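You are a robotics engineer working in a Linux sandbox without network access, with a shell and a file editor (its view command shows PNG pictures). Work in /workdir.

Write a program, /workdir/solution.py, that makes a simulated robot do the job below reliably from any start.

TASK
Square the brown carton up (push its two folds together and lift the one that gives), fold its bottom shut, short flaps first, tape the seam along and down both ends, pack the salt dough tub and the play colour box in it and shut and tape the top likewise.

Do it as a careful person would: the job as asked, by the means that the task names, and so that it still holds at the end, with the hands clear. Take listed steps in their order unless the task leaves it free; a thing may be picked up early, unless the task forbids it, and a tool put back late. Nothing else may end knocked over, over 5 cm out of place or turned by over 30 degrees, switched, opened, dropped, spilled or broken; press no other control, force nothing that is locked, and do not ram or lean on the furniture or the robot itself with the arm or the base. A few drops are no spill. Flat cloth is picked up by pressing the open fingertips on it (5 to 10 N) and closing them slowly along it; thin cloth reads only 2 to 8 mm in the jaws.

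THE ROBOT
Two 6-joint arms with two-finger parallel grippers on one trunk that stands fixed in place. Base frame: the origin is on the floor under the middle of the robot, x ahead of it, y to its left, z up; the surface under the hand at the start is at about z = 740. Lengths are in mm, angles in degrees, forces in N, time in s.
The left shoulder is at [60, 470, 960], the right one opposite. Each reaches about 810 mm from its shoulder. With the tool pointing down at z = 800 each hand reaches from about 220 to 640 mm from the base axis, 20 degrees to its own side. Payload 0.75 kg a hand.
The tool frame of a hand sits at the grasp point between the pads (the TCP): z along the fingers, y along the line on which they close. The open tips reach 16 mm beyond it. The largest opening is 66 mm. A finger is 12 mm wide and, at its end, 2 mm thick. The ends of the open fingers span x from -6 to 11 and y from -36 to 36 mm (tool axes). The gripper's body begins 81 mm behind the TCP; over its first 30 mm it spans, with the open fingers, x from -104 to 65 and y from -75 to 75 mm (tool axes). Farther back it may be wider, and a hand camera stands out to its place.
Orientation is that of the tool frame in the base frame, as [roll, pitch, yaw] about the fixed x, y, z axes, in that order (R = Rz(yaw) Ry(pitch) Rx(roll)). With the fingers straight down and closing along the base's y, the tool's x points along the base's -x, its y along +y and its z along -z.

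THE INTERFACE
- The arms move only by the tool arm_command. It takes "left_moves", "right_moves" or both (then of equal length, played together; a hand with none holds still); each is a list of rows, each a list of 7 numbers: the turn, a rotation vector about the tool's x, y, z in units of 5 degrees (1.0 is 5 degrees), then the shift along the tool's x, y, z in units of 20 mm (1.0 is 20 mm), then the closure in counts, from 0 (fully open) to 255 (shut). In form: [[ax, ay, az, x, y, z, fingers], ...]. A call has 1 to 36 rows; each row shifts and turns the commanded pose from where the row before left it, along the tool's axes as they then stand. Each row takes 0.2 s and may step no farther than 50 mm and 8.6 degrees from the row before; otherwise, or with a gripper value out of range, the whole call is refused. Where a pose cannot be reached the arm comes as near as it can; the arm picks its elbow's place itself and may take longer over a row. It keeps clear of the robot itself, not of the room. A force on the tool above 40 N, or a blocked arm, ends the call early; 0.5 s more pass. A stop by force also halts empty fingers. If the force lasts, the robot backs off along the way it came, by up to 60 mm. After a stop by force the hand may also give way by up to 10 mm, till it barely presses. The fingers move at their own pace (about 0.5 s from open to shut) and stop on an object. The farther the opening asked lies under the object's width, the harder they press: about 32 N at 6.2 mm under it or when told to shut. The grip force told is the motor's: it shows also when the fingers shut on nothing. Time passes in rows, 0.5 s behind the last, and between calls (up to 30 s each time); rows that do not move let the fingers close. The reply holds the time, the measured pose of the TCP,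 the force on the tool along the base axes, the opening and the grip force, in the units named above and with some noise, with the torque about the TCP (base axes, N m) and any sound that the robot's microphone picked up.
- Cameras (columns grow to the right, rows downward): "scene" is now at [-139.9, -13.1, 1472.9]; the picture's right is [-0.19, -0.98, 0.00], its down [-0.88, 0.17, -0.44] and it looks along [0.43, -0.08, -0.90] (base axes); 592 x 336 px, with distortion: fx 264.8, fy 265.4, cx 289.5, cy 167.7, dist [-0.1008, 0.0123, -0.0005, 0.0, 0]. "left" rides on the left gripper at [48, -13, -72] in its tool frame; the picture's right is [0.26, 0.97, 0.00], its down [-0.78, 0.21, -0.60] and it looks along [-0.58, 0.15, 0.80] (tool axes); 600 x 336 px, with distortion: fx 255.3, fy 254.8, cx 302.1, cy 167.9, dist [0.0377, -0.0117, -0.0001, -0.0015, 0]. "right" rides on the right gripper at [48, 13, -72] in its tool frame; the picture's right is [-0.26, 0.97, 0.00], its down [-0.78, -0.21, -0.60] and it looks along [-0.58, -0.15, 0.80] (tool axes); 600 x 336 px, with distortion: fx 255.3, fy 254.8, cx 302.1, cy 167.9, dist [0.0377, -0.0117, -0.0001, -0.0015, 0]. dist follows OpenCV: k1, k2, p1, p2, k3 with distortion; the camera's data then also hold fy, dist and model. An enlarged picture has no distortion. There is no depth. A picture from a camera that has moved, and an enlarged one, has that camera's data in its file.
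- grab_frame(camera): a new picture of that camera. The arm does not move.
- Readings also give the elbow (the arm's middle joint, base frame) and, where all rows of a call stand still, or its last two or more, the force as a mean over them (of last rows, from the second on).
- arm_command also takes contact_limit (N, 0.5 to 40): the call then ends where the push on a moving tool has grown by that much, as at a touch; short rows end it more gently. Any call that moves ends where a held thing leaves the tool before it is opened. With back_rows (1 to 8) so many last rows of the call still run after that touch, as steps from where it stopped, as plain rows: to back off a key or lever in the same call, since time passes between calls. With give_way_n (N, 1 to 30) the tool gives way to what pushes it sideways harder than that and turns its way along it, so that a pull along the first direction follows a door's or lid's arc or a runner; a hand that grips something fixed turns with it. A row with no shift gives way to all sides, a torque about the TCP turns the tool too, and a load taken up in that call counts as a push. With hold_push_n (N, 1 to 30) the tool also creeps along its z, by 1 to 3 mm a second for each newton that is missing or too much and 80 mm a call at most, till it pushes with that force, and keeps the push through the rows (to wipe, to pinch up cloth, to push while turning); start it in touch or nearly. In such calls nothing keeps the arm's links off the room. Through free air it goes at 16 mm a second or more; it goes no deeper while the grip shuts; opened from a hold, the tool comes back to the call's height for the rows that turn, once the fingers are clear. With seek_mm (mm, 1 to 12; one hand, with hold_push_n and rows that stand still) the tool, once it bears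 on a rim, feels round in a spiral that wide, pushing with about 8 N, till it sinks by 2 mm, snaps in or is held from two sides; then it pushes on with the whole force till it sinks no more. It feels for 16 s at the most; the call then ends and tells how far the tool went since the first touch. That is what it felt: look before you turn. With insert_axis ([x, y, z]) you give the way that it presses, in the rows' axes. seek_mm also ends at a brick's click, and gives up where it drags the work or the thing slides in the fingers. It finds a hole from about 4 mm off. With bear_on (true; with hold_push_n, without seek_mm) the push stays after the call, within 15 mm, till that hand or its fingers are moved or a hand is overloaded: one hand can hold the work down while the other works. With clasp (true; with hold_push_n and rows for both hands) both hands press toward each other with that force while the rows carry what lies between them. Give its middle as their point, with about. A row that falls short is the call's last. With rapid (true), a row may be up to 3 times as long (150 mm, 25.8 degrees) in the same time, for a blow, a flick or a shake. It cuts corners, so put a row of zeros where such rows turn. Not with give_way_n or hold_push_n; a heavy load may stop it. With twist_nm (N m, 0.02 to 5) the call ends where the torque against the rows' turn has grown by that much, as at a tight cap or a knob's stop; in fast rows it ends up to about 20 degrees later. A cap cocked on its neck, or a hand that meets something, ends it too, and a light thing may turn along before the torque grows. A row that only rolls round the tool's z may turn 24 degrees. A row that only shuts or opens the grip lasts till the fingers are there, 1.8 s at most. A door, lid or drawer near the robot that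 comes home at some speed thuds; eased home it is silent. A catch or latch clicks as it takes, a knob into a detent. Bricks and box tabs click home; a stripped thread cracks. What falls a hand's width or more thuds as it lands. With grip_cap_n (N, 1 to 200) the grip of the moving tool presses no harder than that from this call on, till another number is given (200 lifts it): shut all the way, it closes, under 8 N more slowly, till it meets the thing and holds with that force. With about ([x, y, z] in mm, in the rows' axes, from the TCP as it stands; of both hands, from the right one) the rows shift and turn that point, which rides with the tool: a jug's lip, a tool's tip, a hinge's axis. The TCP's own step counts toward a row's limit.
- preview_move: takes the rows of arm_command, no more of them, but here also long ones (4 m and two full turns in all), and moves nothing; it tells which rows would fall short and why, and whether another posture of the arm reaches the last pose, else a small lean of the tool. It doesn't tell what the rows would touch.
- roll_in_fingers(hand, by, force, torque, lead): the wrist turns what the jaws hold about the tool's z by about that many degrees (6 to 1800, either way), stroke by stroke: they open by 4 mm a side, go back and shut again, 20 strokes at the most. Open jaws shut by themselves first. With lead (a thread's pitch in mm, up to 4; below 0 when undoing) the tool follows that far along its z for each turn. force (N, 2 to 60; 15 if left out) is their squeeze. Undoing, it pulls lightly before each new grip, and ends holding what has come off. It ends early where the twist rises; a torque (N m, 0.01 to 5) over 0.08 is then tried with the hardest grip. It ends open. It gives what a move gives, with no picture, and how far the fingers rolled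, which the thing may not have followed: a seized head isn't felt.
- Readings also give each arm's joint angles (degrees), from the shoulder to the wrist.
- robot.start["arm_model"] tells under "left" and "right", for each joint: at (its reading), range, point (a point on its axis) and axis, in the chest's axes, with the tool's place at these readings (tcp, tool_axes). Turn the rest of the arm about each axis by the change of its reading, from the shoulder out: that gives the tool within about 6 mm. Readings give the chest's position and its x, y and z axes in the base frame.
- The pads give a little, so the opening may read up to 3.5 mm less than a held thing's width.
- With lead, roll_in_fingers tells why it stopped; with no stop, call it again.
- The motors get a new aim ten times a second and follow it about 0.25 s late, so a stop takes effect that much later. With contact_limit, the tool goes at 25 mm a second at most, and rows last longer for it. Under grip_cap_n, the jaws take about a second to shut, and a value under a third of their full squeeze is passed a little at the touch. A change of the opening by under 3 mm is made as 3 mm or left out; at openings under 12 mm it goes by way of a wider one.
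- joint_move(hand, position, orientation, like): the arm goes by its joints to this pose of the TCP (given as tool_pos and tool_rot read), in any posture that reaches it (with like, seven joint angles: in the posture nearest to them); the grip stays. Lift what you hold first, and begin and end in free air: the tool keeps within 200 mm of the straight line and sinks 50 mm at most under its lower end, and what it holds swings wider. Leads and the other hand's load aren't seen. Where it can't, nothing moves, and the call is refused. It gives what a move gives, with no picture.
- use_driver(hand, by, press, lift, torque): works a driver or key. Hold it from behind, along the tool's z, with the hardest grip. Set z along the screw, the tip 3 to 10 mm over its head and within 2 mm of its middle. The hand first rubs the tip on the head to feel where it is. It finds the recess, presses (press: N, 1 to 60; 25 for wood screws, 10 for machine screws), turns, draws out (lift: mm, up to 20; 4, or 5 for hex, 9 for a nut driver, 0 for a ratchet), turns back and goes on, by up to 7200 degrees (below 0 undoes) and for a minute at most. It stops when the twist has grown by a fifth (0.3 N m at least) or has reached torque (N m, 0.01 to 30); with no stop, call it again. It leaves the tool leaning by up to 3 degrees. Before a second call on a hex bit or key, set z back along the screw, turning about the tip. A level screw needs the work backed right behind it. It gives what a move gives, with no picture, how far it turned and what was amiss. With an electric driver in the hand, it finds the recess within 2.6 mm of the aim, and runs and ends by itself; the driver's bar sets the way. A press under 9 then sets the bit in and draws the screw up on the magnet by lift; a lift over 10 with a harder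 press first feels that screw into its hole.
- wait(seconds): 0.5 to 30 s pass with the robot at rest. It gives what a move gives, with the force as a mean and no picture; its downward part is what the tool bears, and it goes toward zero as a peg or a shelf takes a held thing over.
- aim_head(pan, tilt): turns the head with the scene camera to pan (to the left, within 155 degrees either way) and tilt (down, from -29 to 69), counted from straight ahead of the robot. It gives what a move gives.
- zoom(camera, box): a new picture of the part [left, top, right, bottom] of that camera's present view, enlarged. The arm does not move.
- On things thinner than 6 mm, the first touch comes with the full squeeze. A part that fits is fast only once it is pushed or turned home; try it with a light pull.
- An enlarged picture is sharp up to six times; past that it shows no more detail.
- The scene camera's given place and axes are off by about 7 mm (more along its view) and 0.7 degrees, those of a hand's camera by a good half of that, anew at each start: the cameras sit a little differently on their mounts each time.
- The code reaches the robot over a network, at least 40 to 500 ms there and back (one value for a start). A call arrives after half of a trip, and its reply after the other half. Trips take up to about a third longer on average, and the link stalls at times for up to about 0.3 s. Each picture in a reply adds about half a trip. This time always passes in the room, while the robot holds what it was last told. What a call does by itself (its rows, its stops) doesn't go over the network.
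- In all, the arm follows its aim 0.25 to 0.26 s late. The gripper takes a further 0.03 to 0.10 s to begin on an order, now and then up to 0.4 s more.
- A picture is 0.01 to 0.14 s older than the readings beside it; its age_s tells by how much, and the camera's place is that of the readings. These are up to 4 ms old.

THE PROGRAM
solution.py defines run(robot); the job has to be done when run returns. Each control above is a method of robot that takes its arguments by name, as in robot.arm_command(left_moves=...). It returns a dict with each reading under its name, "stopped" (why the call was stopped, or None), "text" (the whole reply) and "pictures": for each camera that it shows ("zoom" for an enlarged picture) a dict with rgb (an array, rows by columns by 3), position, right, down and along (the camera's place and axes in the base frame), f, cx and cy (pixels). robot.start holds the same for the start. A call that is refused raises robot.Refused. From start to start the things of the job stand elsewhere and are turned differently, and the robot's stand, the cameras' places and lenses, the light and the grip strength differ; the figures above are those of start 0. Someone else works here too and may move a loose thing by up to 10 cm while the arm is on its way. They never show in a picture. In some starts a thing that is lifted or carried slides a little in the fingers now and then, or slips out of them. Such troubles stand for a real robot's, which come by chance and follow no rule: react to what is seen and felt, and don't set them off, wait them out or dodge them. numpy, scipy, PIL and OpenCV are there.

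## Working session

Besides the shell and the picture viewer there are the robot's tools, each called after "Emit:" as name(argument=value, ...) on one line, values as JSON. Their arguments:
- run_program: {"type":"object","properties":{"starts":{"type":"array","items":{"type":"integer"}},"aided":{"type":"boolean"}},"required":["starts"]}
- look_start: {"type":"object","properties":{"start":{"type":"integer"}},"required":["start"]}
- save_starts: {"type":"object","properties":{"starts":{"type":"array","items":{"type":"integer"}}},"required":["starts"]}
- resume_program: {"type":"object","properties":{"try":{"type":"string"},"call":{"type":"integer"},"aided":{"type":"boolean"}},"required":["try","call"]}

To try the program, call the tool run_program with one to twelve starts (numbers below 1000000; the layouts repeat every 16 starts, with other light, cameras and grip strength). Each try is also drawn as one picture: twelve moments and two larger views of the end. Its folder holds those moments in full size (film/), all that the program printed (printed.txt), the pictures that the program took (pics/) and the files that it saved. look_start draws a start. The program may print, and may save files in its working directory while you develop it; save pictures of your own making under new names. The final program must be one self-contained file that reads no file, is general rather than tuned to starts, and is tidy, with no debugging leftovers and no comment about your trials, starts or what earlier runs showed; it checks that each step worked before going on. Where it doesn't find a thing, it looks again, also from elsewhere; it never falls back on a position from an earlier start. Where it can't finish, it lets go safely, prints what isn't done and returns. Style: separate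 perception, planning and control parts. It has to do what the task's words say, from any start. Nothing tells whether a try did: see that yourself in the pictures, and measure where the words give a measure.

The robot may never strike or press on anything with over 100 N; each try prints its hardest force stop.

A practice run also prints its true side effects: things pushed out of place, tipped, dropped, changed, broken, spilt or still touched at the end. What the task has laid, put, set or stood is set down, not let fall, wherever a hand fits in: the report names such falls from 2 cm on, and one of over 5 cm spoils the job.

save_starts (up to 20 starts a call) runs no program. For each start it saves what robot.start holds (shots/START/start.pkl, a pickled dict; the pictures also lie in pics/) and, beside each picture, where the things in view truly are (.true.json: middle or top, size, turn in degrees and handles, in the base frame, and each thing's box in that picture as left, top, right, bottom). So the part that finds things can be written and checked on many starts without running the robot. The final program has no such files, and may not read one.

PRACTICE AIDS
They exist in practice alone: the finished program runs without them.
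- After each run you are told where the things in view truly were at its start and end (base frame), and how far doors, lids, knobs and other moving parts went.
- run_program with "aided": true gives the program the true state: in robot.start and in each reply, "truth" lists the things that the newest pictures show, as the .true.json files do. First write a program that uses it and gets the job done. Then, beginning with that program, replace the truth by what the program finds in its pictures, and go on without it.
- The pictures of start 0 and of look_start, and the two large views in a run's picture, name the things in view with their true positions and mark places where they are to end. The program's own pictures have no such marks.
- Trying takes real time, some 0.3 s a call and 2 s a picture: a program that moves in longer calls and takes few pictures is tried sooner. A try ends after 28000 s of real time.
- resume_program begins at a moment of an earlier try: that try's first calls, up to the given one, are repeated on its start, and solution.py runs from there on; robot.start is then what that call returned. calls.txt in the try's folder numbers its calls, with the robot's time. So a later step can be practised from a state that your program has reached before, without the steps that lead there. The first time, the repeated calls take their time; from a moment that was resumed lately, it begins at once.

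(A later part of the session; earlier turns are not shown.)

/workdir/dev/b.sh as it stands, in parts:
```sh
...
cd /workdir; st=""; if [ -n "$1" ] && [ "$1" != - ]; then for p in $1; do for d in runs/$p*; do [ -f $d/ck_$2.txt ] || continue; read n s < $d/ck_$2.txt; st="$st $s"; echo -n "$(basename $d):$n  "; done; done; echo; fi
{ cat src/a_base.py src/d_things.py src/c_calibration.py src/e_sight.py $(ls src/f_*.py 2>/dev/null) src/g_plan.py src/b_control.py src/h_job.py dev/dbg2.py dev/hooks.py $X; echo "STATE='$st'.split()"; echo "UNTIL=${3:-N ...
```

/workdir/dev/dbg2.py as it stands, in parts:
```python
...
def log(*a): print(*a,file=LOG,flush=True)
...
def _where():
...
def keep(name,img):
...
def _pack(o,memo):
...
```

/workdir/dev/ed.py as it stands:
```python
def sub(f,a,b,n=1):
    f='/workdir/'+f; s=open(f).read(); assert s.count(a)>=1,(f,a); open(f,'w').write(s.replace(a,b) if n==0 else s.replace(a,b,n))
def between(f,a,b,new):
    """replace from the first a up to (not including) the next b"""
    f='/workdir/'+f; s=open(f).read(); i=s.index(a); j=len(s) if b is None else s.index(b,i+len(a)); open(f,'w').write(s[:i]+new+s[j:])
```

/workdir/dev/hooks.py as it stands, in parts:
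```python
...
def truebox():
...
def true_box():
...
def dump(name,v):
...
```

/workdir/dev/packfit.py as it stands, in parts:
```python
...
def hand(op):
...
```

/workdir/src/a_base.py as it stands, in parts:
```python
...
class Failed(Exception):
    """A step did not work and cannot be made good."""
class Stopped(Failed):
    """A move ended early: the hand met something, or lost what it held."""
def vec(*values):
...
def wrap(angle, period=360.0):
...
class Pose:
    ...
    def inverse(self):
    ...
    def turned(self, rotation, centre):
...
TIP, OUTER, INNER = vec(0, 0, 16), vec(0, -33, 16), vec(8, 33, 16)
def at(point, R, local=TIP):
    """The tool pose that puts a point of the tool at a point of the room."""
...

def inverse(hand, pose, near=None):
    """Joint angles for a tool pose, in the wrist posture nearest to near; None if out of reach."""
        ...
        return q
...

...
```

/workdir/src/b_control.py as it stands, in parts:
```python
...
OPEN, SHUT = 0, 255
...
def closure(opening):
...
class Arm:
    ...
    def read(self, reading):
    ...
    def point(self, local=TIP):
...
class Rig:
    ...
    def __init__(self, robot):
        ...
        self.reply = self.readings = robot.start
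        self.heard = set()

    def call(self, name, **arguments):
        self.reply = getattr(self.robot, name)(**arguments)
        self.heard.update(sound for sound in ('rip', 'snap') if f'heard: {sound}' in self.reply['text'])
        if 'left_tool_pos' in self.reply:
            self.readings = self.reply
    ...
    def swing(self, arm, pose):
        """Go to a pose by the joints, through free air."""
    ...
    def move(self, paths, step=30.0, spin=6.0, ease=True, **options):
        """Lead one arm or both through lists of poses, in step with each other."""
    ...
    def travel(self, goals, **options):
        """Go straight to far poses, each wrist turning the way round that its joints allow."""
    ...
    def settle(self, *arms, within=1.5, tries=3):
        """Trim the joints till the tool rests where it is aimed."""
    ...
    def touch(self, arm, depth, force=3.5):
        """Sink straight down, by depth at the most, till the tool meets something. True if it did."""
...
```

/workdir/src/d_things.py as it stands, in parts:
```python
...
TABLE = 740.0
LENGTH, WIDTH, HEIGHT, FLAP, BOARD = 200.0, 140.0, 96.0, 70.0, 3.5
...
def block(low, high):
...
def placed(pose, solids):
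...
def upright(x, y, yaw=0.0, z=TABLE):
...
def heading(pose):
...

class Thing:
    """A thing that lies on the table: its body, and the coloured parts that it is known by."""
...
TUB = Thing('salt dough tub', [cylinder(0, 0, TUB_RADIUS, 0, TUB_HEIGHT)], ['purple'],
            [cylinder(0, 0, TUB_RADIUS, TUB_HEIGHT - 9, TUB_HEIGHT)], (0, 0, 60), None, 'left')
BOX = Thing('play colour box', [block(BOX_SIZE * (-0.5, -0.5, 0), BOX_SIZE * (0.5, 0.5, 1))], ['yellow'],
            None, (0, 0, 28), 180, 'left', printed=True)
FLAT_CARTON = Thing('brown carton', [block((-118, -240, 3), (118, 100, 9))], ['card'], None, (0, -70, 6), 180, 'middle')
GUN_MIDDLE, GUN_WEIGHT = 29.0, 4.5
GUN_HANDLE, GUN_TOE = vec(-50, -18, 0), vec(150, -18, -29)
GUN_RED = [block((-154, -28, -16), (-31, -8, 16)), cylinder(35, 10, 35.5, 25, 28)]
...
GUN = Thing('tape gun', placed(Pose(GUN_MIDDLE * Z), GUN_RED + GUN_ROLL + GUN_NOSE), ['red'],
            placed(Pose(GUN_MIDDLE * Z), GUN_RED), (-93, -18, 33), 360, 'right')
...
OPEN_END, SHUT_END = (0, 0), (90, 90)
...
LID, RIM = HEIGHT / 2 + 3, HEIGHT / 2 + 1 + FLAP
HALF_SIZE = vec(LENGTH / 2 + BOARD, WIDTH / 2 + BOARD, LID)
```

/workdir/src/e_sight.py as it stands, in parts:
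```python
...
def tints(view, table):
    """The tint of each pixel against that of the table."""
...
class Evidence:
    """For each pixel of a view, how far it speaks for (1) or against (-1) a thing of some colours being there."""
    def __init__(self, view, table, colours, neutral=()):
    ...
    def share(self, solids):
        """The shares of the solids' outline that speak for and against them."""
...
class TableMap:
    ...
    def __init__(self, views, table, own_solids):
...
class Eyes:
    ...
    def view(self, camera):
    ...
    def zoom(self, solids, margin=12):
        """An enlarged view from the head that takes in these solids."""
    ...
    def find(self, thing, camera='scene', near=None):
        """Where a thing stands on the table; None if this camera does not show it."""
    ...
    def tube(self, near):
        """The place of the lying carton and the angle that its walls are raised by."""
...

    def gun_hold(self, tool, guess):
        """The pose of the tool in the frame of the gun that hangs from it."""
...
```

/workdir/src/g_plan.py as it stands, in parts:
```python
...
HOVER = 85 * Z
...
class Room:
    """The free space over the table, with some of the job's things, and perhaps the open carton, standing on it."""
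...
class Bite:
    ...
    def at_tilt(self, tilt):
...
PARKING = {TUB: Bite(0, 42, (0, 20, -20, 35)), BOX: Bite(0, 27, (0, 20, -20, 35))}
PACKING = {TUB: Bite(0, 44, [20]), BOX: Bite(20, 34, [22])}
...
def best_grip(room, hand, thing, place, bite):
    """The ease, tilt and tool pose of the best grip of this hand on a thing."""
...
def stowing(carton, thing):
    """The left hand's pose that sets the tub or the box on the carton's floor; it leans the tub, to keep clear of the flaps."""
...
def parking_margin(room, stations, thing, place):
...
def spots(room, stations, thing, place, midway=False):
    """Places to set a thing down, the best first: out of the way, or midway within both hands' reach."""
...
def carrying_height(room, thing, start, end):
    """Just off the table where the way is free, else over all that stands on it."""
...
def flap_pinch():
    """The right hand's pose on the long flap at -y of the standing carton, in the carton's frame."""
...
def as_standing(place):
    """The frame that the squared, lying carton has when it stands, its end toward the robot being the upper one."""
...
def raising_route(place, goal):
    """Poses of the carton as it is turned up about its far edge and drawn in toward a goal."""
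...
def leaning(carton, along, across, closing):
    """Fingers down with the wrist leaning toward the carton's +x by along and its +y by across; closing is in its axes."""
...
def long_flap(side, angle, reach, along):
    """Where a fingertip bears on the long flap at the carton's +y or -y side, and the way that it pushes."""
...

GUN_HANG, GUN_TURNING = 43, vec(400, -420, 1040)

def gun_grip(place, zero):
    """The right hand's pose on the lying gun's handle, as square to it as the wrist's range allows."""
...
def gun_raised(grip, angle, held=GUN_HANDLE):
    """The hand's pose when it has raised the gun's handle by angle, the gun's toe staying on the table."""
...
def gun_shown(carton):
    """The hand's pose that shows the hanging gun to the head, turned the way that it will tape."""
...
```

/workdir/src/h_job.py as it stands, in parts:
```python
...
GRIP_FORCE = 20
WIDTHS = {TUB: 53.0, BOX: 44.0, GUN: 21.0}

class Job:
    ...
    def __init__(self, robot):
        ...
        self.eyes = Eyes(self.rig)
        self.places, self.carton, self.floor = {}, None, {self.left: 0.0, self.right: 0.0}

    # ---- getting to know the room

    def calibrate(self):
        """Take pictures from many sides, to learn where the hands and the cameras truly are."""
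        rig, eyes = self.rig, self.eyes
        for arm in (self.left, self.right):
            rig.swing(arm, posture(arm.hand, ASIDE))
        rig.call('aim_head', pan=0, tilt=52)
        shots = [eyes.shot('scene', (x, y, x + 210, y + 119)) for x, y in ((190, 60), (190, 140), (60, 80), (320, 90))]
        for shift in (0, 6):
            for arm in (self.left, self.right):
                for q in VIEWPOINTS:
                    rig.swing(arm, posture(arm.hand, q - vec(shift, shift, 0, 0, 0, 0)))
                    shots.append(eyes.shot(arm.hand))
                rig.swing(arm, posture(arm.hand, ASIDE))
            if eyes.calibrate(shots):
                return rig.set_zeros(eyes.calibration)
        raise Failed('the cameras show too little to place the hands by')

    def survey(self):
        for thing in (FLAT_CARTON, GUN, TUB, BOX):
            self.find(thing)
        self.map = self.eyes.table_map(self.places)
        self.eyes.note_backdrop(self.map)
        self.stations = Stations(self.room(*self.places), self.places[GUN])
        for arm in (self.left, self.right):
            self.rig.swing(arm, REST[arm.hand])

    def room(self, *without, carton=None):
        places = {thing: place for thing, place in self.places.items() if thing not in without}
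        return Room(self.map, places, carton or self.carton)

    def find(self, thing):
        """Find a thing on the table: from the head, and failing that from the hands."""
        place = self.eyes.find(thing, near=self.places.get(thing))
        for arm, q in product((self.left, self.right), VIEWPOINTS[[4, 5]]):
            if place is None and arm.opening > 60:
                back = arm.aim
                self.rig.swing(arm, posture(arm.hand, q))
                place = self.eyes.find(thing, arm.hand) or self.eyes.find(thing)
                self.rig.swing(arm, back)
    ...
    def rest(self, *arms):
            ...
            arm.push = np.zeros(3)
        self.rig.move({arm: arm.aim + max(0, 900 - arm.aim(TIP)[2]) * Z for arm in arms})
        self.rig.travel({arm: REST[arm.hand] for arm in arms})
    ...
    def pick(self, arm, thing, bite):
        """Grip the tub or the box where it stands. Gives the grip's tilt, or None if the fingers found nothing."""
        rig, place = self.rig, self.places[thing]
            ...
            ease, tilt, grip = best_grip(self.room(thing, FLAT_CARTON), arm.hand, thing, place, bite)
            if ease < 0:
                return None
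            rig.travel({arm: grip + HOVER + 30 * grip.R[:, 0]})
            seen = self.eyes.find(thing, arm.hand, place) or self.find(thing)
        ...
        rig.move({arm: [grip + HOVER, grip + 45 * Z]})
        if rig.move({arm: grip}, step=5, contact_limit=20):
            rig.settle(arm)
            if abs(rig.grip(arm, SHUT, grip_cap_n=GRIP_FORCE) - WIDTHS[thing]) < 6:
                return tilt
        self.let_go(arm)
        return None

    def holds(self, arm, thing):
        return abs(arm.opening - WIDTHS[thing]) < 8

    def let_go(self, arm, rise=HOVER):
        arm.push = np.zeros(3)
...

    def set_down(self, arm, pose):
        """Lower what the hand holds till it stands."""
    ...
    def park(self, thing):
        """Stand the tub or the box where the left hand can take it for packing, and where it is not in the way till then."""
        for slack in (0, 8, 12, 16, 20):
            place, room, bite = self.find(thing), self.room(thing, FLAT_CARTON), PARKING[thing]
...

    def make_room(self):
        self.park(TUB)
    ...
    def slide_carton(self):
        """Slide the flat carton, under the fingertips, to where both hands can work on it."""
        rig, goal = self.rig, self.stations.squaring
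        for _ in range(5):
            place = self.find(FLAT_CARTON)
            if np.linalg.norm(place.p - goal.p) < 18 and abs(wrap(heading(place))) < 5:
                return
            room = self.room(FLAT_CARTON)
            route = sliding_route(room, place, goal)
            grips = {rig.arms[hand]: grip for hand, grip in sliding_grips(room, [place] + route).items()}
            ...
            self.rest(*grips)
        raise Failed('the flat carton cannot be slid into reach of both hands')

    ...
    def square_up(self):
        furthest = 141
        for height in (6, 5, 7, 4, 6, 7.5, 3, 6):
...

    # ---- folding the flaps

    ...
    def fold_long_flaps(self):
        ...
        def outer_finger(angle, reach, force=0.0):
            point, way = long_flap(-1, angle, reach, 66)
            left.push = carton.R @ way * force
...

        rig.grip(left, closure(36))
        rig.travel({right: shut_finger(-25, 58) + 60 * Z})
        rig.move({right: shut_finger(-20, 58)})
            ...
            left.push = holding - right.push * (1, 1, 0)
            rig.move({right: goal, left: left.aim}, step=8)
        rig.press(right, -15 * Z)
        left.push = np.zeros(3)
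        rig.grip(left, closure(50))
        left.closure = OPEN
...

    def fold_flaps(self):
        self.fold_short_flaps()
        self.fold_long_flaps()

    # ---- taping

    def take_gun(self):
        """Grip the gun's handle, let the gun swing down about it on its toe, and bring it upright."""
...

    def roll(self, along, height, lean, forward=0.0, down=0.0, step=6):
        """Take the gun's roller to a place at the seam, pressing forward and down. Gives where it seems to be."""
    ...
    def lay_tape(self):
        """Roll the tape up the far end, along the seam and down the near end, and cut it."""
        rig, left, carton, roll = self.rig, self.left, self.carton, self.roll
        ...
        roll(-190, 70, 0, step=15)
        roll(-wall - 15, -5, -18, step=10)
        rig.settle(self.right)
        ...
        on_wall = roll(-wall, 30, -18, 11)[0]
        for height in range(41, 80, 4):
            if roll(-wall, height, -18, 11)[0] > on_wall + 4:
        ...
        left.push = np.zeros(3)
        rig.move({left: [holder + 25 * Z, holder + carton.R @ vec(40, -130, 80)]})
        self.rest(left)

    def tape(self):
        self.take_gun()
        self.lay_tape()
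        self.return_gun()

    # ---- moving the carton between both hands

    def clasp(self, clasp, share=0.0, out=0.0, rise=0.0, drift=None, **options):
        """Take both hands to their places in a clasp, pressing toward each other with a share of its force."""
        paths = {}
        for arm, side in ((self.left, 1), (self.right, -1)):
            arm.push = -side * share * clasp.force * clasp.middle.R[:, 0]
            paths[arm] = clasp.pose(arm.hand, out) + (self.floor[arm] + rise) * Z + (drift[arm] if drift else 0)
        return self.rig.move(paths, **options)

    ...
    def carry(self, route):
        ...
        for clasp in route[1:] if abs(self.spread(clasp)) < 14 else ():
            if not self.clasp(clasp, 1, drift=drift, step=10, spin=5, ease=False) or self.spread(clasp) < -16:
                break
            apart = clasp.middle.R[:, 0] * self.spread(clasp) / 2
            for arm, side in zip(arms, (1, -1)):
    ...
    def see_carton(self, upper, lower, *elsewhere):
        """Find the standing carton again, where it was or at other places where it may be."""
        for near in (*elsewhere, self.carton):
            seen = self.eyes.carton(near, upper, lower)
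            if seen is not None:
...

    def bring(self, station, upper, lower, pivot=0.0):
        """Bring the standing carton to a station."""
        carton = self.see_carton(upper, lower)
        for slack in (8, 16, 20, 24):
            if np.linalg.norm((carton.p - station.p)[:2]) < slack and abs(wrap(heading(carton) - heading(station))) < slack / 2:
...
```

```bash
cd /workdir; python3 - <<'E'
exec(open('/workdir/dev/ed.py').read())
sub('src/b_control.py','''        self.heard.update(sound for sound in ('rip', 'snap') if f'heard: {sound}' in self.reply['text'])
''','''        self.heard += self.reply['text'].partition('heard:')[2].partition('\\n')[0]
''')
sub('src/b_control.py','self.heard = set()',"self.heard = ''")
f='src/h_job.py'
sub(f,'''{self.left: 0.0, self.right: 0.0}

''','''{self.left: 0.0, self.right: 0.0}
        self.taken, self.gun_home, self.hold = {}, None, None

    def persist(self, attempt, tries, trouble):
        """Repeat an attempt till it tells that its aim is reached. Where a move is stopped, the hands back off first."""
        for count in range(tries):
            try:
                if attempt(count):
                    return
            except Stopped:
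                self.back_off(self.left, self.right)
        raise Failed(trouble)

    def back_off(self, *arms):
        """Put back whatever these hands hold, and take them to rest."""
        for arm in arms:
            thing, grip = self.taken.pop(arm, (None, None))
            if thing is GUN and self.holds(arm, GUN):
                self.return_gun()
                continue
            arm.push = np.zeros(3)
            if thing in (TUB, BOX) and self.holds(arm, thing):
                lift = max(arm.aim.p[2] + 40, TABLE + LID + RIM + 60) - grip.p[2]
                self.rig.move({arm: arm.aim + (grip.p[2] + lift - arm.aim.p[2]) * Z}, step=15)
                self.rig.travel({arm: grip + lift * Z}, step=20)
                self.set_down(arm, grip)
            elif thing is FLAT_CARTON:
                self.rig.touch(arm, 15)
            if thing is not None:
                self.rig.grip(arm, max(0, closure(arm.opening + 14)), grip_cap_n=200)
        self.rig.move({arm: arm.aim - 30 * arm.aim.R[:, 2] for arm in arms}, step=15)
        self.rest(*arms)

''')
sub(f,"if place is None and arm.opening > 60:","if place is None and arm not in self.taken and not arm.push.any():")
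sub(f,'''                back = arm.aim
''','''                back = arm.aim
                self.rig.grip(arm, OPEN)
''')
sub(f,"max(0, 900 - arm.aim(TIP)[2])","max(0, (930 if self.carton else 900) - arm.aim(TIP)[2])")
between(f,"        if rig.move({arm: grip}, step=5, contact_limit=20):","    def holds",'''        rig.move({arm: grip}, step=5, contact_limit=20)
        rig.settle(arm)
        self.taken[arm] = thing, grip
        rig.grip(arm, SHUT, grip_cap_n=GRIP_FORCE)
        self.check_hold(arm, thing)
        return tilt

''')
between(f,"    def let_go(","    def set_down",'''    def check_hold(self, arm, thing):
        if not self.holds(arm, thing):
            raise Stopped(f'the {thing.name} is not in the hand')

    def let_go(self, arm, opening=66):
        arm.push = np.zeros(3)
        self.rig.grip(arm, closure(opening), grip_cap_n=200)
        self.taken.pop(arm, None)

''')
sub(f,"Gives the grip's tilt, or None if the fingers found nothing.","Gives the grip's tilt.")
sub(f,'''            if ease < 0:
                return None
''','''            if ease < 0:
                raise Stopped(f'the {thing.name} stands out of reach')
''')
between(f,"        for slack in (0, 8, 12, 16, 20):","    def make_room",'''        def attempt(count):
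            place, room, bite, slack = self.find(thing), self.room(thing, FLAT_CARTON), PARKING[thing], 5 * count
            out_of_the_way = self.carton is not None or parking_margin(room, self.stations, thing, place) > 2 - slack
            if out_of_the_way and self.packing_ease(thing, place) > (max(0, 5 - slack) if self.carton is None else 0):
                return True
            arm = self.left if best_grip(room, 'left', thing, place, bite)[0] > 0 else self.right
            tilt = self.pick(arm, thing, bite)
            place, room = self.places[thing], self.room(thing)
            options = ((spot, best_grip(room, arm.hand, thing, spot, bite.at_tilt(tilt)))
                       for spot in spots(room, self.stations, thing, place, midway=arm is self.right)
                       if arm is self.right or self.packing_ease(thing, spot) > 10)
            spot, (_, _, grip) = next((option for option in options if option[1][0] > 5), (place, (0, 0, arm.aim)))
            lift = carrying_height(self.room(thing, FLAT_CARTON), thing, place, spot) * Z
            self.rig.move({arm: arm.aim + lift}, step=15)
            self.rig.travel({arm: grip + lift}, step=20)
            self.set_down(arm, grip)
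            self.places[thing] = spot
            self.let_go(arm)
            self.rest(arm)
        self.persist(attempt, 7, f'the {thing.name} cannot be moved out of the way')

''')
between(f,"        rig, goal = self.rig, self.stations.squaring","            room = self.room(FLAT_CARTON)",'''        rig, goal = self.rig, self.stations.squaring

        def attempt(_):
            place = self.find(FLAT_CARTON)
            if np.linalg.norm(place.p - goal.p) < 18 and abs(wrap(heading(place))) < 5:
                return True
''')
sub(f,"        raise Failed('the flat carton cannot be slid into reach of both hands')","        self.persist(attempt, 7, 'the flat carton cannot be slid into reach of both hands')")
between(f,"        furthest = 141","    # ---- folding the flaps",'''        heights, furthest = (6, 5, 7, 4, 6, 7.5, 3, 6, 5, 7), 141

        def attempt(count):
            nonlocal furthest
            place, angle = self.eyes.tube(self.places[FLAT_CARTON])
            if place is None or angle < 9:
                self.slide_carton()
                place, angle = self.places[FLAT_CARTON], 2
            self.places[FLAT_CARTON] = place
            if abs(angle - 90) < 6:
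                return True
            if angle < 76:
                place, angle = self.lift_fold(place, angle, heights[count]), 87
            else:
                furthest += 0.8 * (90 - angle)
            if place is not None:
                self.overbend(place, angle, furthest)
            self.rest(self.left, self.right)
        self.persist(attempt, len(heights), 'the carton does not stay square')

    def raise_carton(self, place, goal):
        """Take the lying carton by its upper bottom flap and stand it on its head."""
        rig, arm = self.rig, self.right
        level = as_standing(place) * flap_pinch()
        grip = level.turned(place.R @ Y * 18, level(TIP))
        arm.closure = OPEN
        rig.swing(arm, grip - 60 * grip.R[:, 2] + 90 * Z)
        rig.move({arm: grip - 50 * grip.R[:, 2]})
        rig.settle(arm)
        rig.move({arm: grip}, step=10)
        self.taken[arm] = FLAT_CARTON, grip
        rig.grip(arm, SHUT)
        self.check_hold(arm, FLAT_CARTON)
        rig.move({arm: [pose * flap_pinch() for pose in raising_route(place, goal)]}, step=12, spin=4)
        rig.settle(arm)
        rig.move({arm: goal * flap_pinch()}, step=4)
        self.let_go(arm, 27)
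        rig.move({arm: arm.aim - 80 * arm.aim.R[:, 2]})
        self.rest(arm)

    def stand_up(self):
        goal = self.stations.taping + RIM * Z

        def attempt(count):
            if count:
                self.carton = self.eyes.carton(goal, OPEN_END, OPEN_END)
                if self.carton is not None:
                    return True
                self.square_up()
            self.raise_carton(self.places[FLAT_CARTON], goal)
        self.persist(attempt, 5, 'the carton does not stand up')
        del self.places[FLAT_CARTON]

''')
sub(f,"WIDTHS = {TUB: 53.0, BOX: 44.0, GUN: 21.0}","WIDTHS = {TUB: (46, 60), BOX: (37, 51), GUN: (16, 28), FLAT_CARTON: (0.8, 9)}")
sub(f,"return abs(arm.opening - WIDTHS[thing]) < 8","return WIDTHS[thing][0] < arm.opening < WIDTHS[thing][1]")
between(f,"    def take_gun","    def roll(",'''    def grip_gun(self):
        """Shut the right hand on the lying gun's handle. Gives where the gun lay."""
        rig, arm, place = self.rig, self.right, self.find(GUN)
        for _ in range(3):
            arm.closure, aimed = closure(50), place
            rig.travel({arm: gun_grip(aimed, arm.zero) + HOVER})
            place = self.eyes.find(GUN, 'right', aimed) or self.eyes.find(GUN, near=aimed) or aimed
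            if near(place, aimed, 15, 8):
                place = aimed
                break
        self.places[GUN], grip = place, gun_grip(place, arm.zero)
        rig.move({arm: grip + 30 * Z})
        rig.move({arm: grip}, step=8)
        rig.settle(arm)
        self.taken[arm] = GUN, grip
        rig.grip(arm, SHUT, grip_cap_n=200)
        self.check_hold(arm, GUN)
        return place

    def take_gun(self):
        """Grip the gun's handle, let the gun swing down about it on its toe, and bring it upright."""
        rig, arm = self.rig, self.right
        place = self.grip_gun()
        self.gun_home, self.hold, grip = self.gun_home or place, None, self.taken[arm][1]
        rig.grip(arm, SHUT, grip_cap_n=12)
        arm.push = 0.6 * GUN_WEIGHT * Z
        rig.move({arm: [gun_raised(grip, angle) for angle in np.linspace(0, GUN_HANG, 6)[1:]]}, step=15)
        rig.settle(arm)
        rig.grip(arm, SHUT, grip_cap_n=200)
        arm.push = GUN_WEIGHT * Z
        rig.move({arm: [arm.aim + 20 * Z, at(GUN_TURNING, arm.aim.R)]}, step=15)
        rig.move({arm: gun_turning(arm.aim, gun_shown(self.carton))}, spin=8)
        self.check_hold(arm, GUN)
        self.hold = self.eyes.gun_hold(arm.pose, gun_hold(GUN_HANG + 4)) or gun_hold(GUN_HANG + 4)

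    def return_gun(self):
        """Set the gun on its toe where it belongs, and let it down on its side."""
        rig, arm = self.rig, self.right
        grip, shown, hold = gun_grip(self.gun_home, arm.zero), gun_shown(self.carton), self.hold or gun_hold(GUN_HANG + 4)
        high = lambda pose: pose + (self.carton.p[2] + 280 - pose(TIP)[2]) * Z
        arm.push = GUN_WEIGHT * Z
        if self.hold is None:
            rig.move({arm: [arm.aim + 60 * Z, at(GUN_TURNING, arm.aim.R)]}, step=15)
            rig.move({arm: gun_turning(arm.aim, shown)}, spin=8)
        else:
            rig.move({arm: [high(arm.aim), high(shown + vec(-40, 90, 0)), shown]}, step=20, spin=5)
        hold = self.eyes.gun_hold(arm.pose, hold) or hold
        hang = np.degrees(np.arctan2(hold.R[0, 2], -hold.R[2, 2]))
        lowered = lambda angle: gun_raised(grip, angle, hold(TIP))
        rig.move({arm: gun_turning(arm.aim, at(GUN_TURNING, grip.R))}, spin=8)
        rig.move({arm: [lowered(hang) + 30 * Z, lowered(hang - 2)]}, step=12)
        arm.push = 0.6 * GUN_WEIGHT * Z
        rig.move({arm: lowered(hang - 6)}, step=8, grip_cap_n=12)
        rig.move({arm: [lowered(angle) for angle in np.linspace(hang - 6, 4, 5)[1:]]}, step=12)
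        arm.push = np.zeros(3)
        rig.move({arm: lowered(0)}, step=4)
        self.let_go(arm, 50)
        self.rest(arm)

    def tidy_gun(self):
        """See that the gun lies where it belongs, and else take it there."""
        def attempt(count):
            if near(self.find(GUN), self.gun_home, 22 + 6 * count, 12 + 4 * count):
                return True
            self.take_gun()
            self.return_gun()
        self.persist(attempt, 4, 'the tape gun is not back in its place')
        self.gun_home = None

''')
sub(f,'''        """Roll the tape up the far end, along the seam and down the near end, and cut it."""''','''        """Roll the tape up the far end, along the seam and down the near end, and cut it. False if it does not catch."""''')
between(f,"        roll(-wall - 15, -5, -18, step=10)","        for height in range(41",'''        for lean, force in ((-18, 11), (-24, 14), (-18, 17)):
            rig.heard = ''
            roll(-wall - 15, -5, lean, step=10)
            rig.settle(self.right)
            roll(-wall, -5, lean, 6)
            roll(-wall, -5, lean, force)
            on_wall = roll(-wall, 30, -18, 11)[0]
            if 'rip' in rig.heard:
                break
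            roll(-wall - 15, 30, -18)
        else:
            roll(-190, 70, 0, step=15)
            return False
''')
between(f,'''        rig.move({left: [holder + 25 * Z, holder''',"    # ---- moving the carton",'''        rig.move({left: [holder + 25 * Z, holder + carton.R @ vec(40, -130, 80)]})
        self.rest(left)
        return True

    def tape(self, lower):
        """Tape the shut flaps, and again if the tape does not show along the seam and down the end."""
        def attempt(_):
            if not self.left.push.any():
                self.hold_flaps(lower)
            self.take_gun()
            laid = self.lay_tape()
            self.return_gun()
            return laid and self.eyes.taped(self.see_carton(SHUT_END, lower))
        self.persist(attempt, 6, 'the tape does not hold')
        self.tidy_gun()

''')
sub(f,'''    def fold_flaps(self):
        self.fold_short_flaps()
        self.fold_long_flaps()
''','''    def flaps_held(self):
        return abs(self.felt(self.left).inverse()(self.left.point())[2] - LID - 2) < 9

    def hold_flaps(self, lower):
        """Press the half risen long flaps shut again, from above, with the open left hand."""
        rig, left = self.rig, self.left
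        left.closure, pose = OPEN, flap_holder(self.felt(left), 90, 37)
        self.carton = self.eyes.carton(self.carton, SHUT_END, lower) or self.carton
        rig.travel({left: pose + 90 * Z})
        rig.settle(left)
        for rise, force in ((35, 3), (15, 8), (0, 14), (0, 20)):
            left.push = -force * Z
            rig.move({left: pose + rise * Z}, step=6)
        if not self.flaps_held():
            raise Stopped('the flaps do not shut')

    def fold_flaps(self, lower):
        def attempt(count):
            if count:
                self.back_off(self.left, self.right)
                self.see_carton(OPEN_END, lower)
            self.fold_short_flaps()
            self.fold_long_flaps()
            return self.flaps_held()
        self.persist(attempt, 4, 'the flaps do not shut')
''')
between(f,'''            point, way = long_flap(-1, angle, reach, 66)''','''
        rig.grip(left, closure(36))''','''            left.push = carton.R @ long_flap(-1, angle, reach, 0)[1] * force
            return flap_holder(self.felt(left), angle, reach)
''')
sub(f,'''            rig.move({right: goal, left: left.aim}, step=8)
''','''            rig.move({right: goal, left: left.aim}, step=8)
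            if np.linalg.norm(right.point() - goal(TIP)) > 16:
                raise Stopped('a long flap has jammed')
''')
sub(f,'''            if not self.clasp(clasp, 1, drift=drift, step=10, spin=5, ease=False) or self.spread(clasp) < -16:
''','''            self.clasp(clasp, 1, drift=drift, step=10, spin=5, ease=False)
            if self.spread(clasp) < -16:
''')
sub(f,"        return self.rig.move(paths, **options)","        self.rig.move(paths, **options)")
between(f,"        carton = self.see_carton(upper, lower)\n",None,'''        def attempt(count):
            carton, slack = self.see_carton(upper, lower, *[station][:count]), min(12 + 6 * count, 30)
            if near(carton, station, slack, slack / 2):
                return True
            self.carry(shifting_route(carton, station, BARE if lower == SHUT_END else -BARE, pivot))
        self.persist(attempt, 6, 'the carton does not come along')

    def flip(self):
        """Turn the carton over between both hands."""
        station, height = flipping_place(Room(self.map, self.places), self.stations.packing)

        def attempt(count):
            if count and not self.eyes.taped(self.see_carton(SHUT_END, OPEN_END), ends=False):
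                return self.see_carton(OPEN_END, SHUT_END)
            self.bring(station, SHUT_END, OPEN_END)
            self.carry(flipping_route(self.carton, height))
        self.persist(attempt, 5, 'the carton does not turn over')

    # ---- packing

    def stow(self, thing):
        """Set the tub or the box on the carton's floor."""
        rig, arm, over_rim = self.rig, self.left, (LID + RIM + 15) * Z
        self.pick(arm, thing, PACKING[thing])
        rig.move({arm: [arm.aim + 15 * Z, arm.aim + over_rim]}, step=15)
        self.see_carton(OPEN_END, SHUT_END)
        pose = stowing(self.felt(arm), thing)
        rig.travel({arm: pose + over_rim}, step=20)
        rig.move({arm: pose + 75 * Z}, step=15)
        rig.settle(arm)
        self.set_down(arm, pose)
        self.let_go(arm, min(66, arm.opening + 13))
        rig.move({arm: [arm.aim + 30 * Z, arm.aim + over_rim - 30 * Z]}, step=12)
        arm.closure = OPEN
        self.rest(arm)

    def pack(self, thing):
        def attempt(count):
            if count and self.eyes.inside(thing, self.see_carton(OPEN_END, SHUT_END)):
                return True
            self.bring(self.stations.packing, OPEN_END, SHUT_END, CONTENTS * (thing is BOX), 15)
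            self.park(thing)
            self.stow(thing)
        self.persist(attempt, 6, f'the {thing.name} does not get into the carton')
        del self.places[thing]

    def steps(self):
        return [('look round', self.calibrate), ('find the things', self.survey), ('make room', self.make_room),
                ('slide the carton into reach', self.slide_carton), ('square the carton up', self.square_up),
                ('stand it on its head', self.stand_up), ('fold its bottom shut', lambda: self.fold_flaps(OPEN_END)),
                ('tape its bottom', lambda: self.tape(OPEN_END)), ('turn it over', self.flip),
                ('pack the tub', lambda: self.pack(TUB)), ('pack the box', lambda: self.pack(BOX)),
                ('bring it back', lambda: self.bring(self.stations.taping, OPEN_END, SHUT_END, CONTENTS)),
                ('fold its top shut', lambda: self.fold_flaps(SHUT_END)), ('tape its top', lambda: self.tape(SHUT_END))]
''')
sub(f,"def bring(self, station, upper, lower, pivot=0.0):","def bring(self, station, upper, lower, pivot=0.0, leeway=0.0):")
sub(f,"min(12 + 6 * count, 30)","leeway + min(12 + 6 * count, 30)")
sub('src/g_plan.py','''GUN_HANG, GUN_TURNING''','''def flap_holder(carton, angle, reach):
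    """The open left hand with its outer finger on the long flap at -y; once that is shut, the inner one is on the other."""
    return at(carton(long_flap(-1, angle, reach, 66)[0]), leaning(carton, 30, 0, -Y), INNER * (0, 1, 1))


GUN_HANG, GUN_TURNING''')
sub('src/d_things.py','''class Thing:''','''def near(one, other, distance, angle):
    return np.linalg.norm((one.p - other.p)[:2]) < distance and abs(wrap(heading(one) - heading(other))) < angle


class Thing:''')
sub('src/d_things.py','vec(-50, -18, 0), vec(150','vec(-50, -18, -5), vec(150')
sub('src/h_job.py','''        for near in (*elsewhere, self.carton):
            seen = self.eyes.carton(near, upper, lower)''','''        for place in (*elsewhere, self.carton):
            seen = self.eyes.carton(place, upper, lower)''')
sub('src/e_sight.py','''    def gun_hold(''','''    def taped(self, carton, ends=True):
        """Whether tape shows all along the seam on top of the carton, and down its near end."""
        patches = [block((along, -9, LID), (along + 30, 9, LID)) for along in range(-90, 90, 30)]
        patches += [block((HALF_SIZE[0], -9, 18), (HALF_SIZE[0], 9, 36))] * ends
        patches = placed(carton, patches)
        evidence = Evidence(self.zoom(patches, 20), self.tints['scene'], ['roll'])
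        return all(evidence.share([patch])[0] > 0.5 for patch in patches)

    def inside(self, thing, carton):
        """Whether the tub or the box shows within the open carton."""
        mouth = placed(carton, [block((-LENGTH / 2, -WIDTH / 2, RIM), (LENGTH / 2, WIDTH / 2, RIM))])
        return Evidence(self.zoom(mouth), self.tints['scene'], thing.colours).share(mouth)[0] > 0.012

    def gun_hold(''')
E
sed -i 's/near=None/guess=None/; s/near=self/guess=self/; s/near=aimed/guess=aimed/' src/e_sight.py src/h_job.py; grep -n "near" src/e_sight.py src/a_base.py | grep -v nearest
```

```text
src/e_sight.py:74:        point = self.view.at_height(self.view.size / 2, TABLE)[0] if near is None else near
src/e_sight.py:100:    """The values near the best of the starts that score the highest."""
src/e_sight.py:114:        evidence.fill_print(22, near and near(0, 0, BOX_SIZE[2]))
src/e_sight.py:117:    if near is None:
src/e_sight.py:122:        starts = [(*near.p[:2], heading(near))[:count]]
src/e_sight.py:142:    """Where things other than the job's own stand on the table, where its near edge is and where the leaflets begin."""
src/e_sight.py:226:            place, shows = locate(thing, self.view(camera), table, near)
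src/e_sight.py:228:        for zone in [None] * (near is not None) + sorted(ZONES, key=lambda name: name != thing.zone):
src/e_sight.py:229:            place = locate(thing, self.zoom([ZONES[zone]], 0), table)[0] if zone else near
src/e_sight.py:245:    def tube(self, near):
src/e_sight.py:248:        starts = [(near.p[0], near.p[1] + dy, heading(near), angle) for dy in range(-60, 61, 20) for angle in range(2, 120, 11)]
src/e_sight.py:252:    def carton(self, near, upper, lower):
src/e_sight.py:255:        starts = [(near.p[0] + dx, near.p[1] + dy, heading(near) + yaw, 0)
src/e_sight.py:262:        """Whether tape shows all along the seam on top of the carton, and down its near end."""
src/a_base.py:57:    """Orientation whose z axis is z and whose y axis is as near to y as can be."""
src/a_base.py:140:def inverse(hand, pose, near=None):
src/a_base.py:154:    if near is None:
src/a_base.py:157:    return min((q, flipped), key=lambda c: np.abs(wrap(c - near)).sum())
src/a_base.py:160:def joint_margin(hand, pose, near=None):
src/a_base.py:162:    q = inverse(hand, pose, near)
```

```bash
cd /workdir; sed -i 's/guess=None/near=None/; s/guess=self/near=self/; s/guess=aimed/near=aimed/' src/e_sight.py src/h_job.py; sed -i 's/if near(/if close_to(/' src/h_job.py; sed -i 's/^def near(/def close_to(/' src/d_things.py
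python3 - <<'E'
exec(open('/workdir/dev/ed.py').read())
f='src/h_job.py'
between(f,"        for count in range(tries):\n            try:","        raise Failed(trouble)",'''        stopped = False
        for count in range(tries):
            try:
                if stopped:
                    self.back_off(self.left, self.right)
                    stopped = False
                if attempt(count):
                    return
            except Stopped:
                stopped = True
''')
sub(f,"thing, grip = self.taken.pop(arm, (None, None))","thing, grip = self.taken.get(arm, (None, None))")
sub(f,"self.rig.grip(arm, max(0, closure(arm.opening + 14)), grip_cap_n=200)","self.let_go(arm, min(66, arm.opening + 14))")
E
cat > dev/x_full.py <<'E'
def brief():
    b=truebox(); return (str(b[1].round().astype(int)) if b else '')+' '+' '.join(''.join(w[0] for w in n.split()[2:])+'=%.0f'%t['now'] for n,t in sorted(TRUTH.items()) if 'now' in t and 'carton' in n and abs(t['now'])>2.5 and abs(t['now']-90)>3)+' t%d'%TRUTH['brown carton']['tilt']
def carton(tag=''):
    if tag and 'brown carton' in TRUTH: log('   T',tag,brief())
def wrap_m(cls,name,after=None,before=None):
    f=getattr(cls,name)
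    def g(self,*a,**k):
        before and before(self,*a,**k)
        r=f(self,*a,**k); after and after(self,r,*a,**k); return r
    setattr(cls,name,g)
def _zoomed(name,after):
    f=getattr(Eyes,name)
    def g(self,*a,**k):
        z=self.zoom; got=[]
        self.zoom=lambda *aa:(got.append(z(*aa)),got[-1])[1]
        try: r=f(self,*a,**k)
        finally: del self.zoom
        keep(name,got[0].rgb[:,:,::-1]); _pk.dump(_pack((got[0],self.tints,a,dict(TRUTH),r),set()),open(f"{D['calls']:04d}_{name}.pkl",'wb')); after(r,*a,**k); return r
    setattr(Eyes,name,g)
_zoomed('taped',lambda r,*a,**k:(log('  ',D['calls'],'taped',r),carton('taped')))
def _in(r,thing,c):
    t=TRUTH.get(thing.name); log('  ',D['calls'],'inside',r,t and (true_box().inverse()(t['centre']),t['tilt']))
_zoomed('inside',_in)
wrap_m(Job,'back_off',before=lambda self,*a:(log('  ',D['calls'],'BACK OFF',repr(D.get('why'))[:110]),keep('backoff',self.eyes.view('scene').rgb[:,:,::-1]),carton('back')))
def _stop_init(self,*a): Exception.__init__(self,*a); D['why']=(_where(),a)
Stopped.__init__=_stop_init
wrap_m(Job,'fold_short_flaps',after=lambda self,r:(self.rig.call('wait',seconds=.5),carton('short')))
wrap_m(Job,'fold_long_flaps',after=lambda self,r:log('   held z',self.felt(self.left).inverse()(self.left.point())))
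wrap_m(Job,'survey',after=lambda self,r:log('stations',*[s.p[:2] for s in (self.stations.squaring,self.stations.taping,self.stations.packing)],'edge',self.map.edge))
E
X=dev/x_full.py dev/b.sh - -
```

```text
(no output)
```

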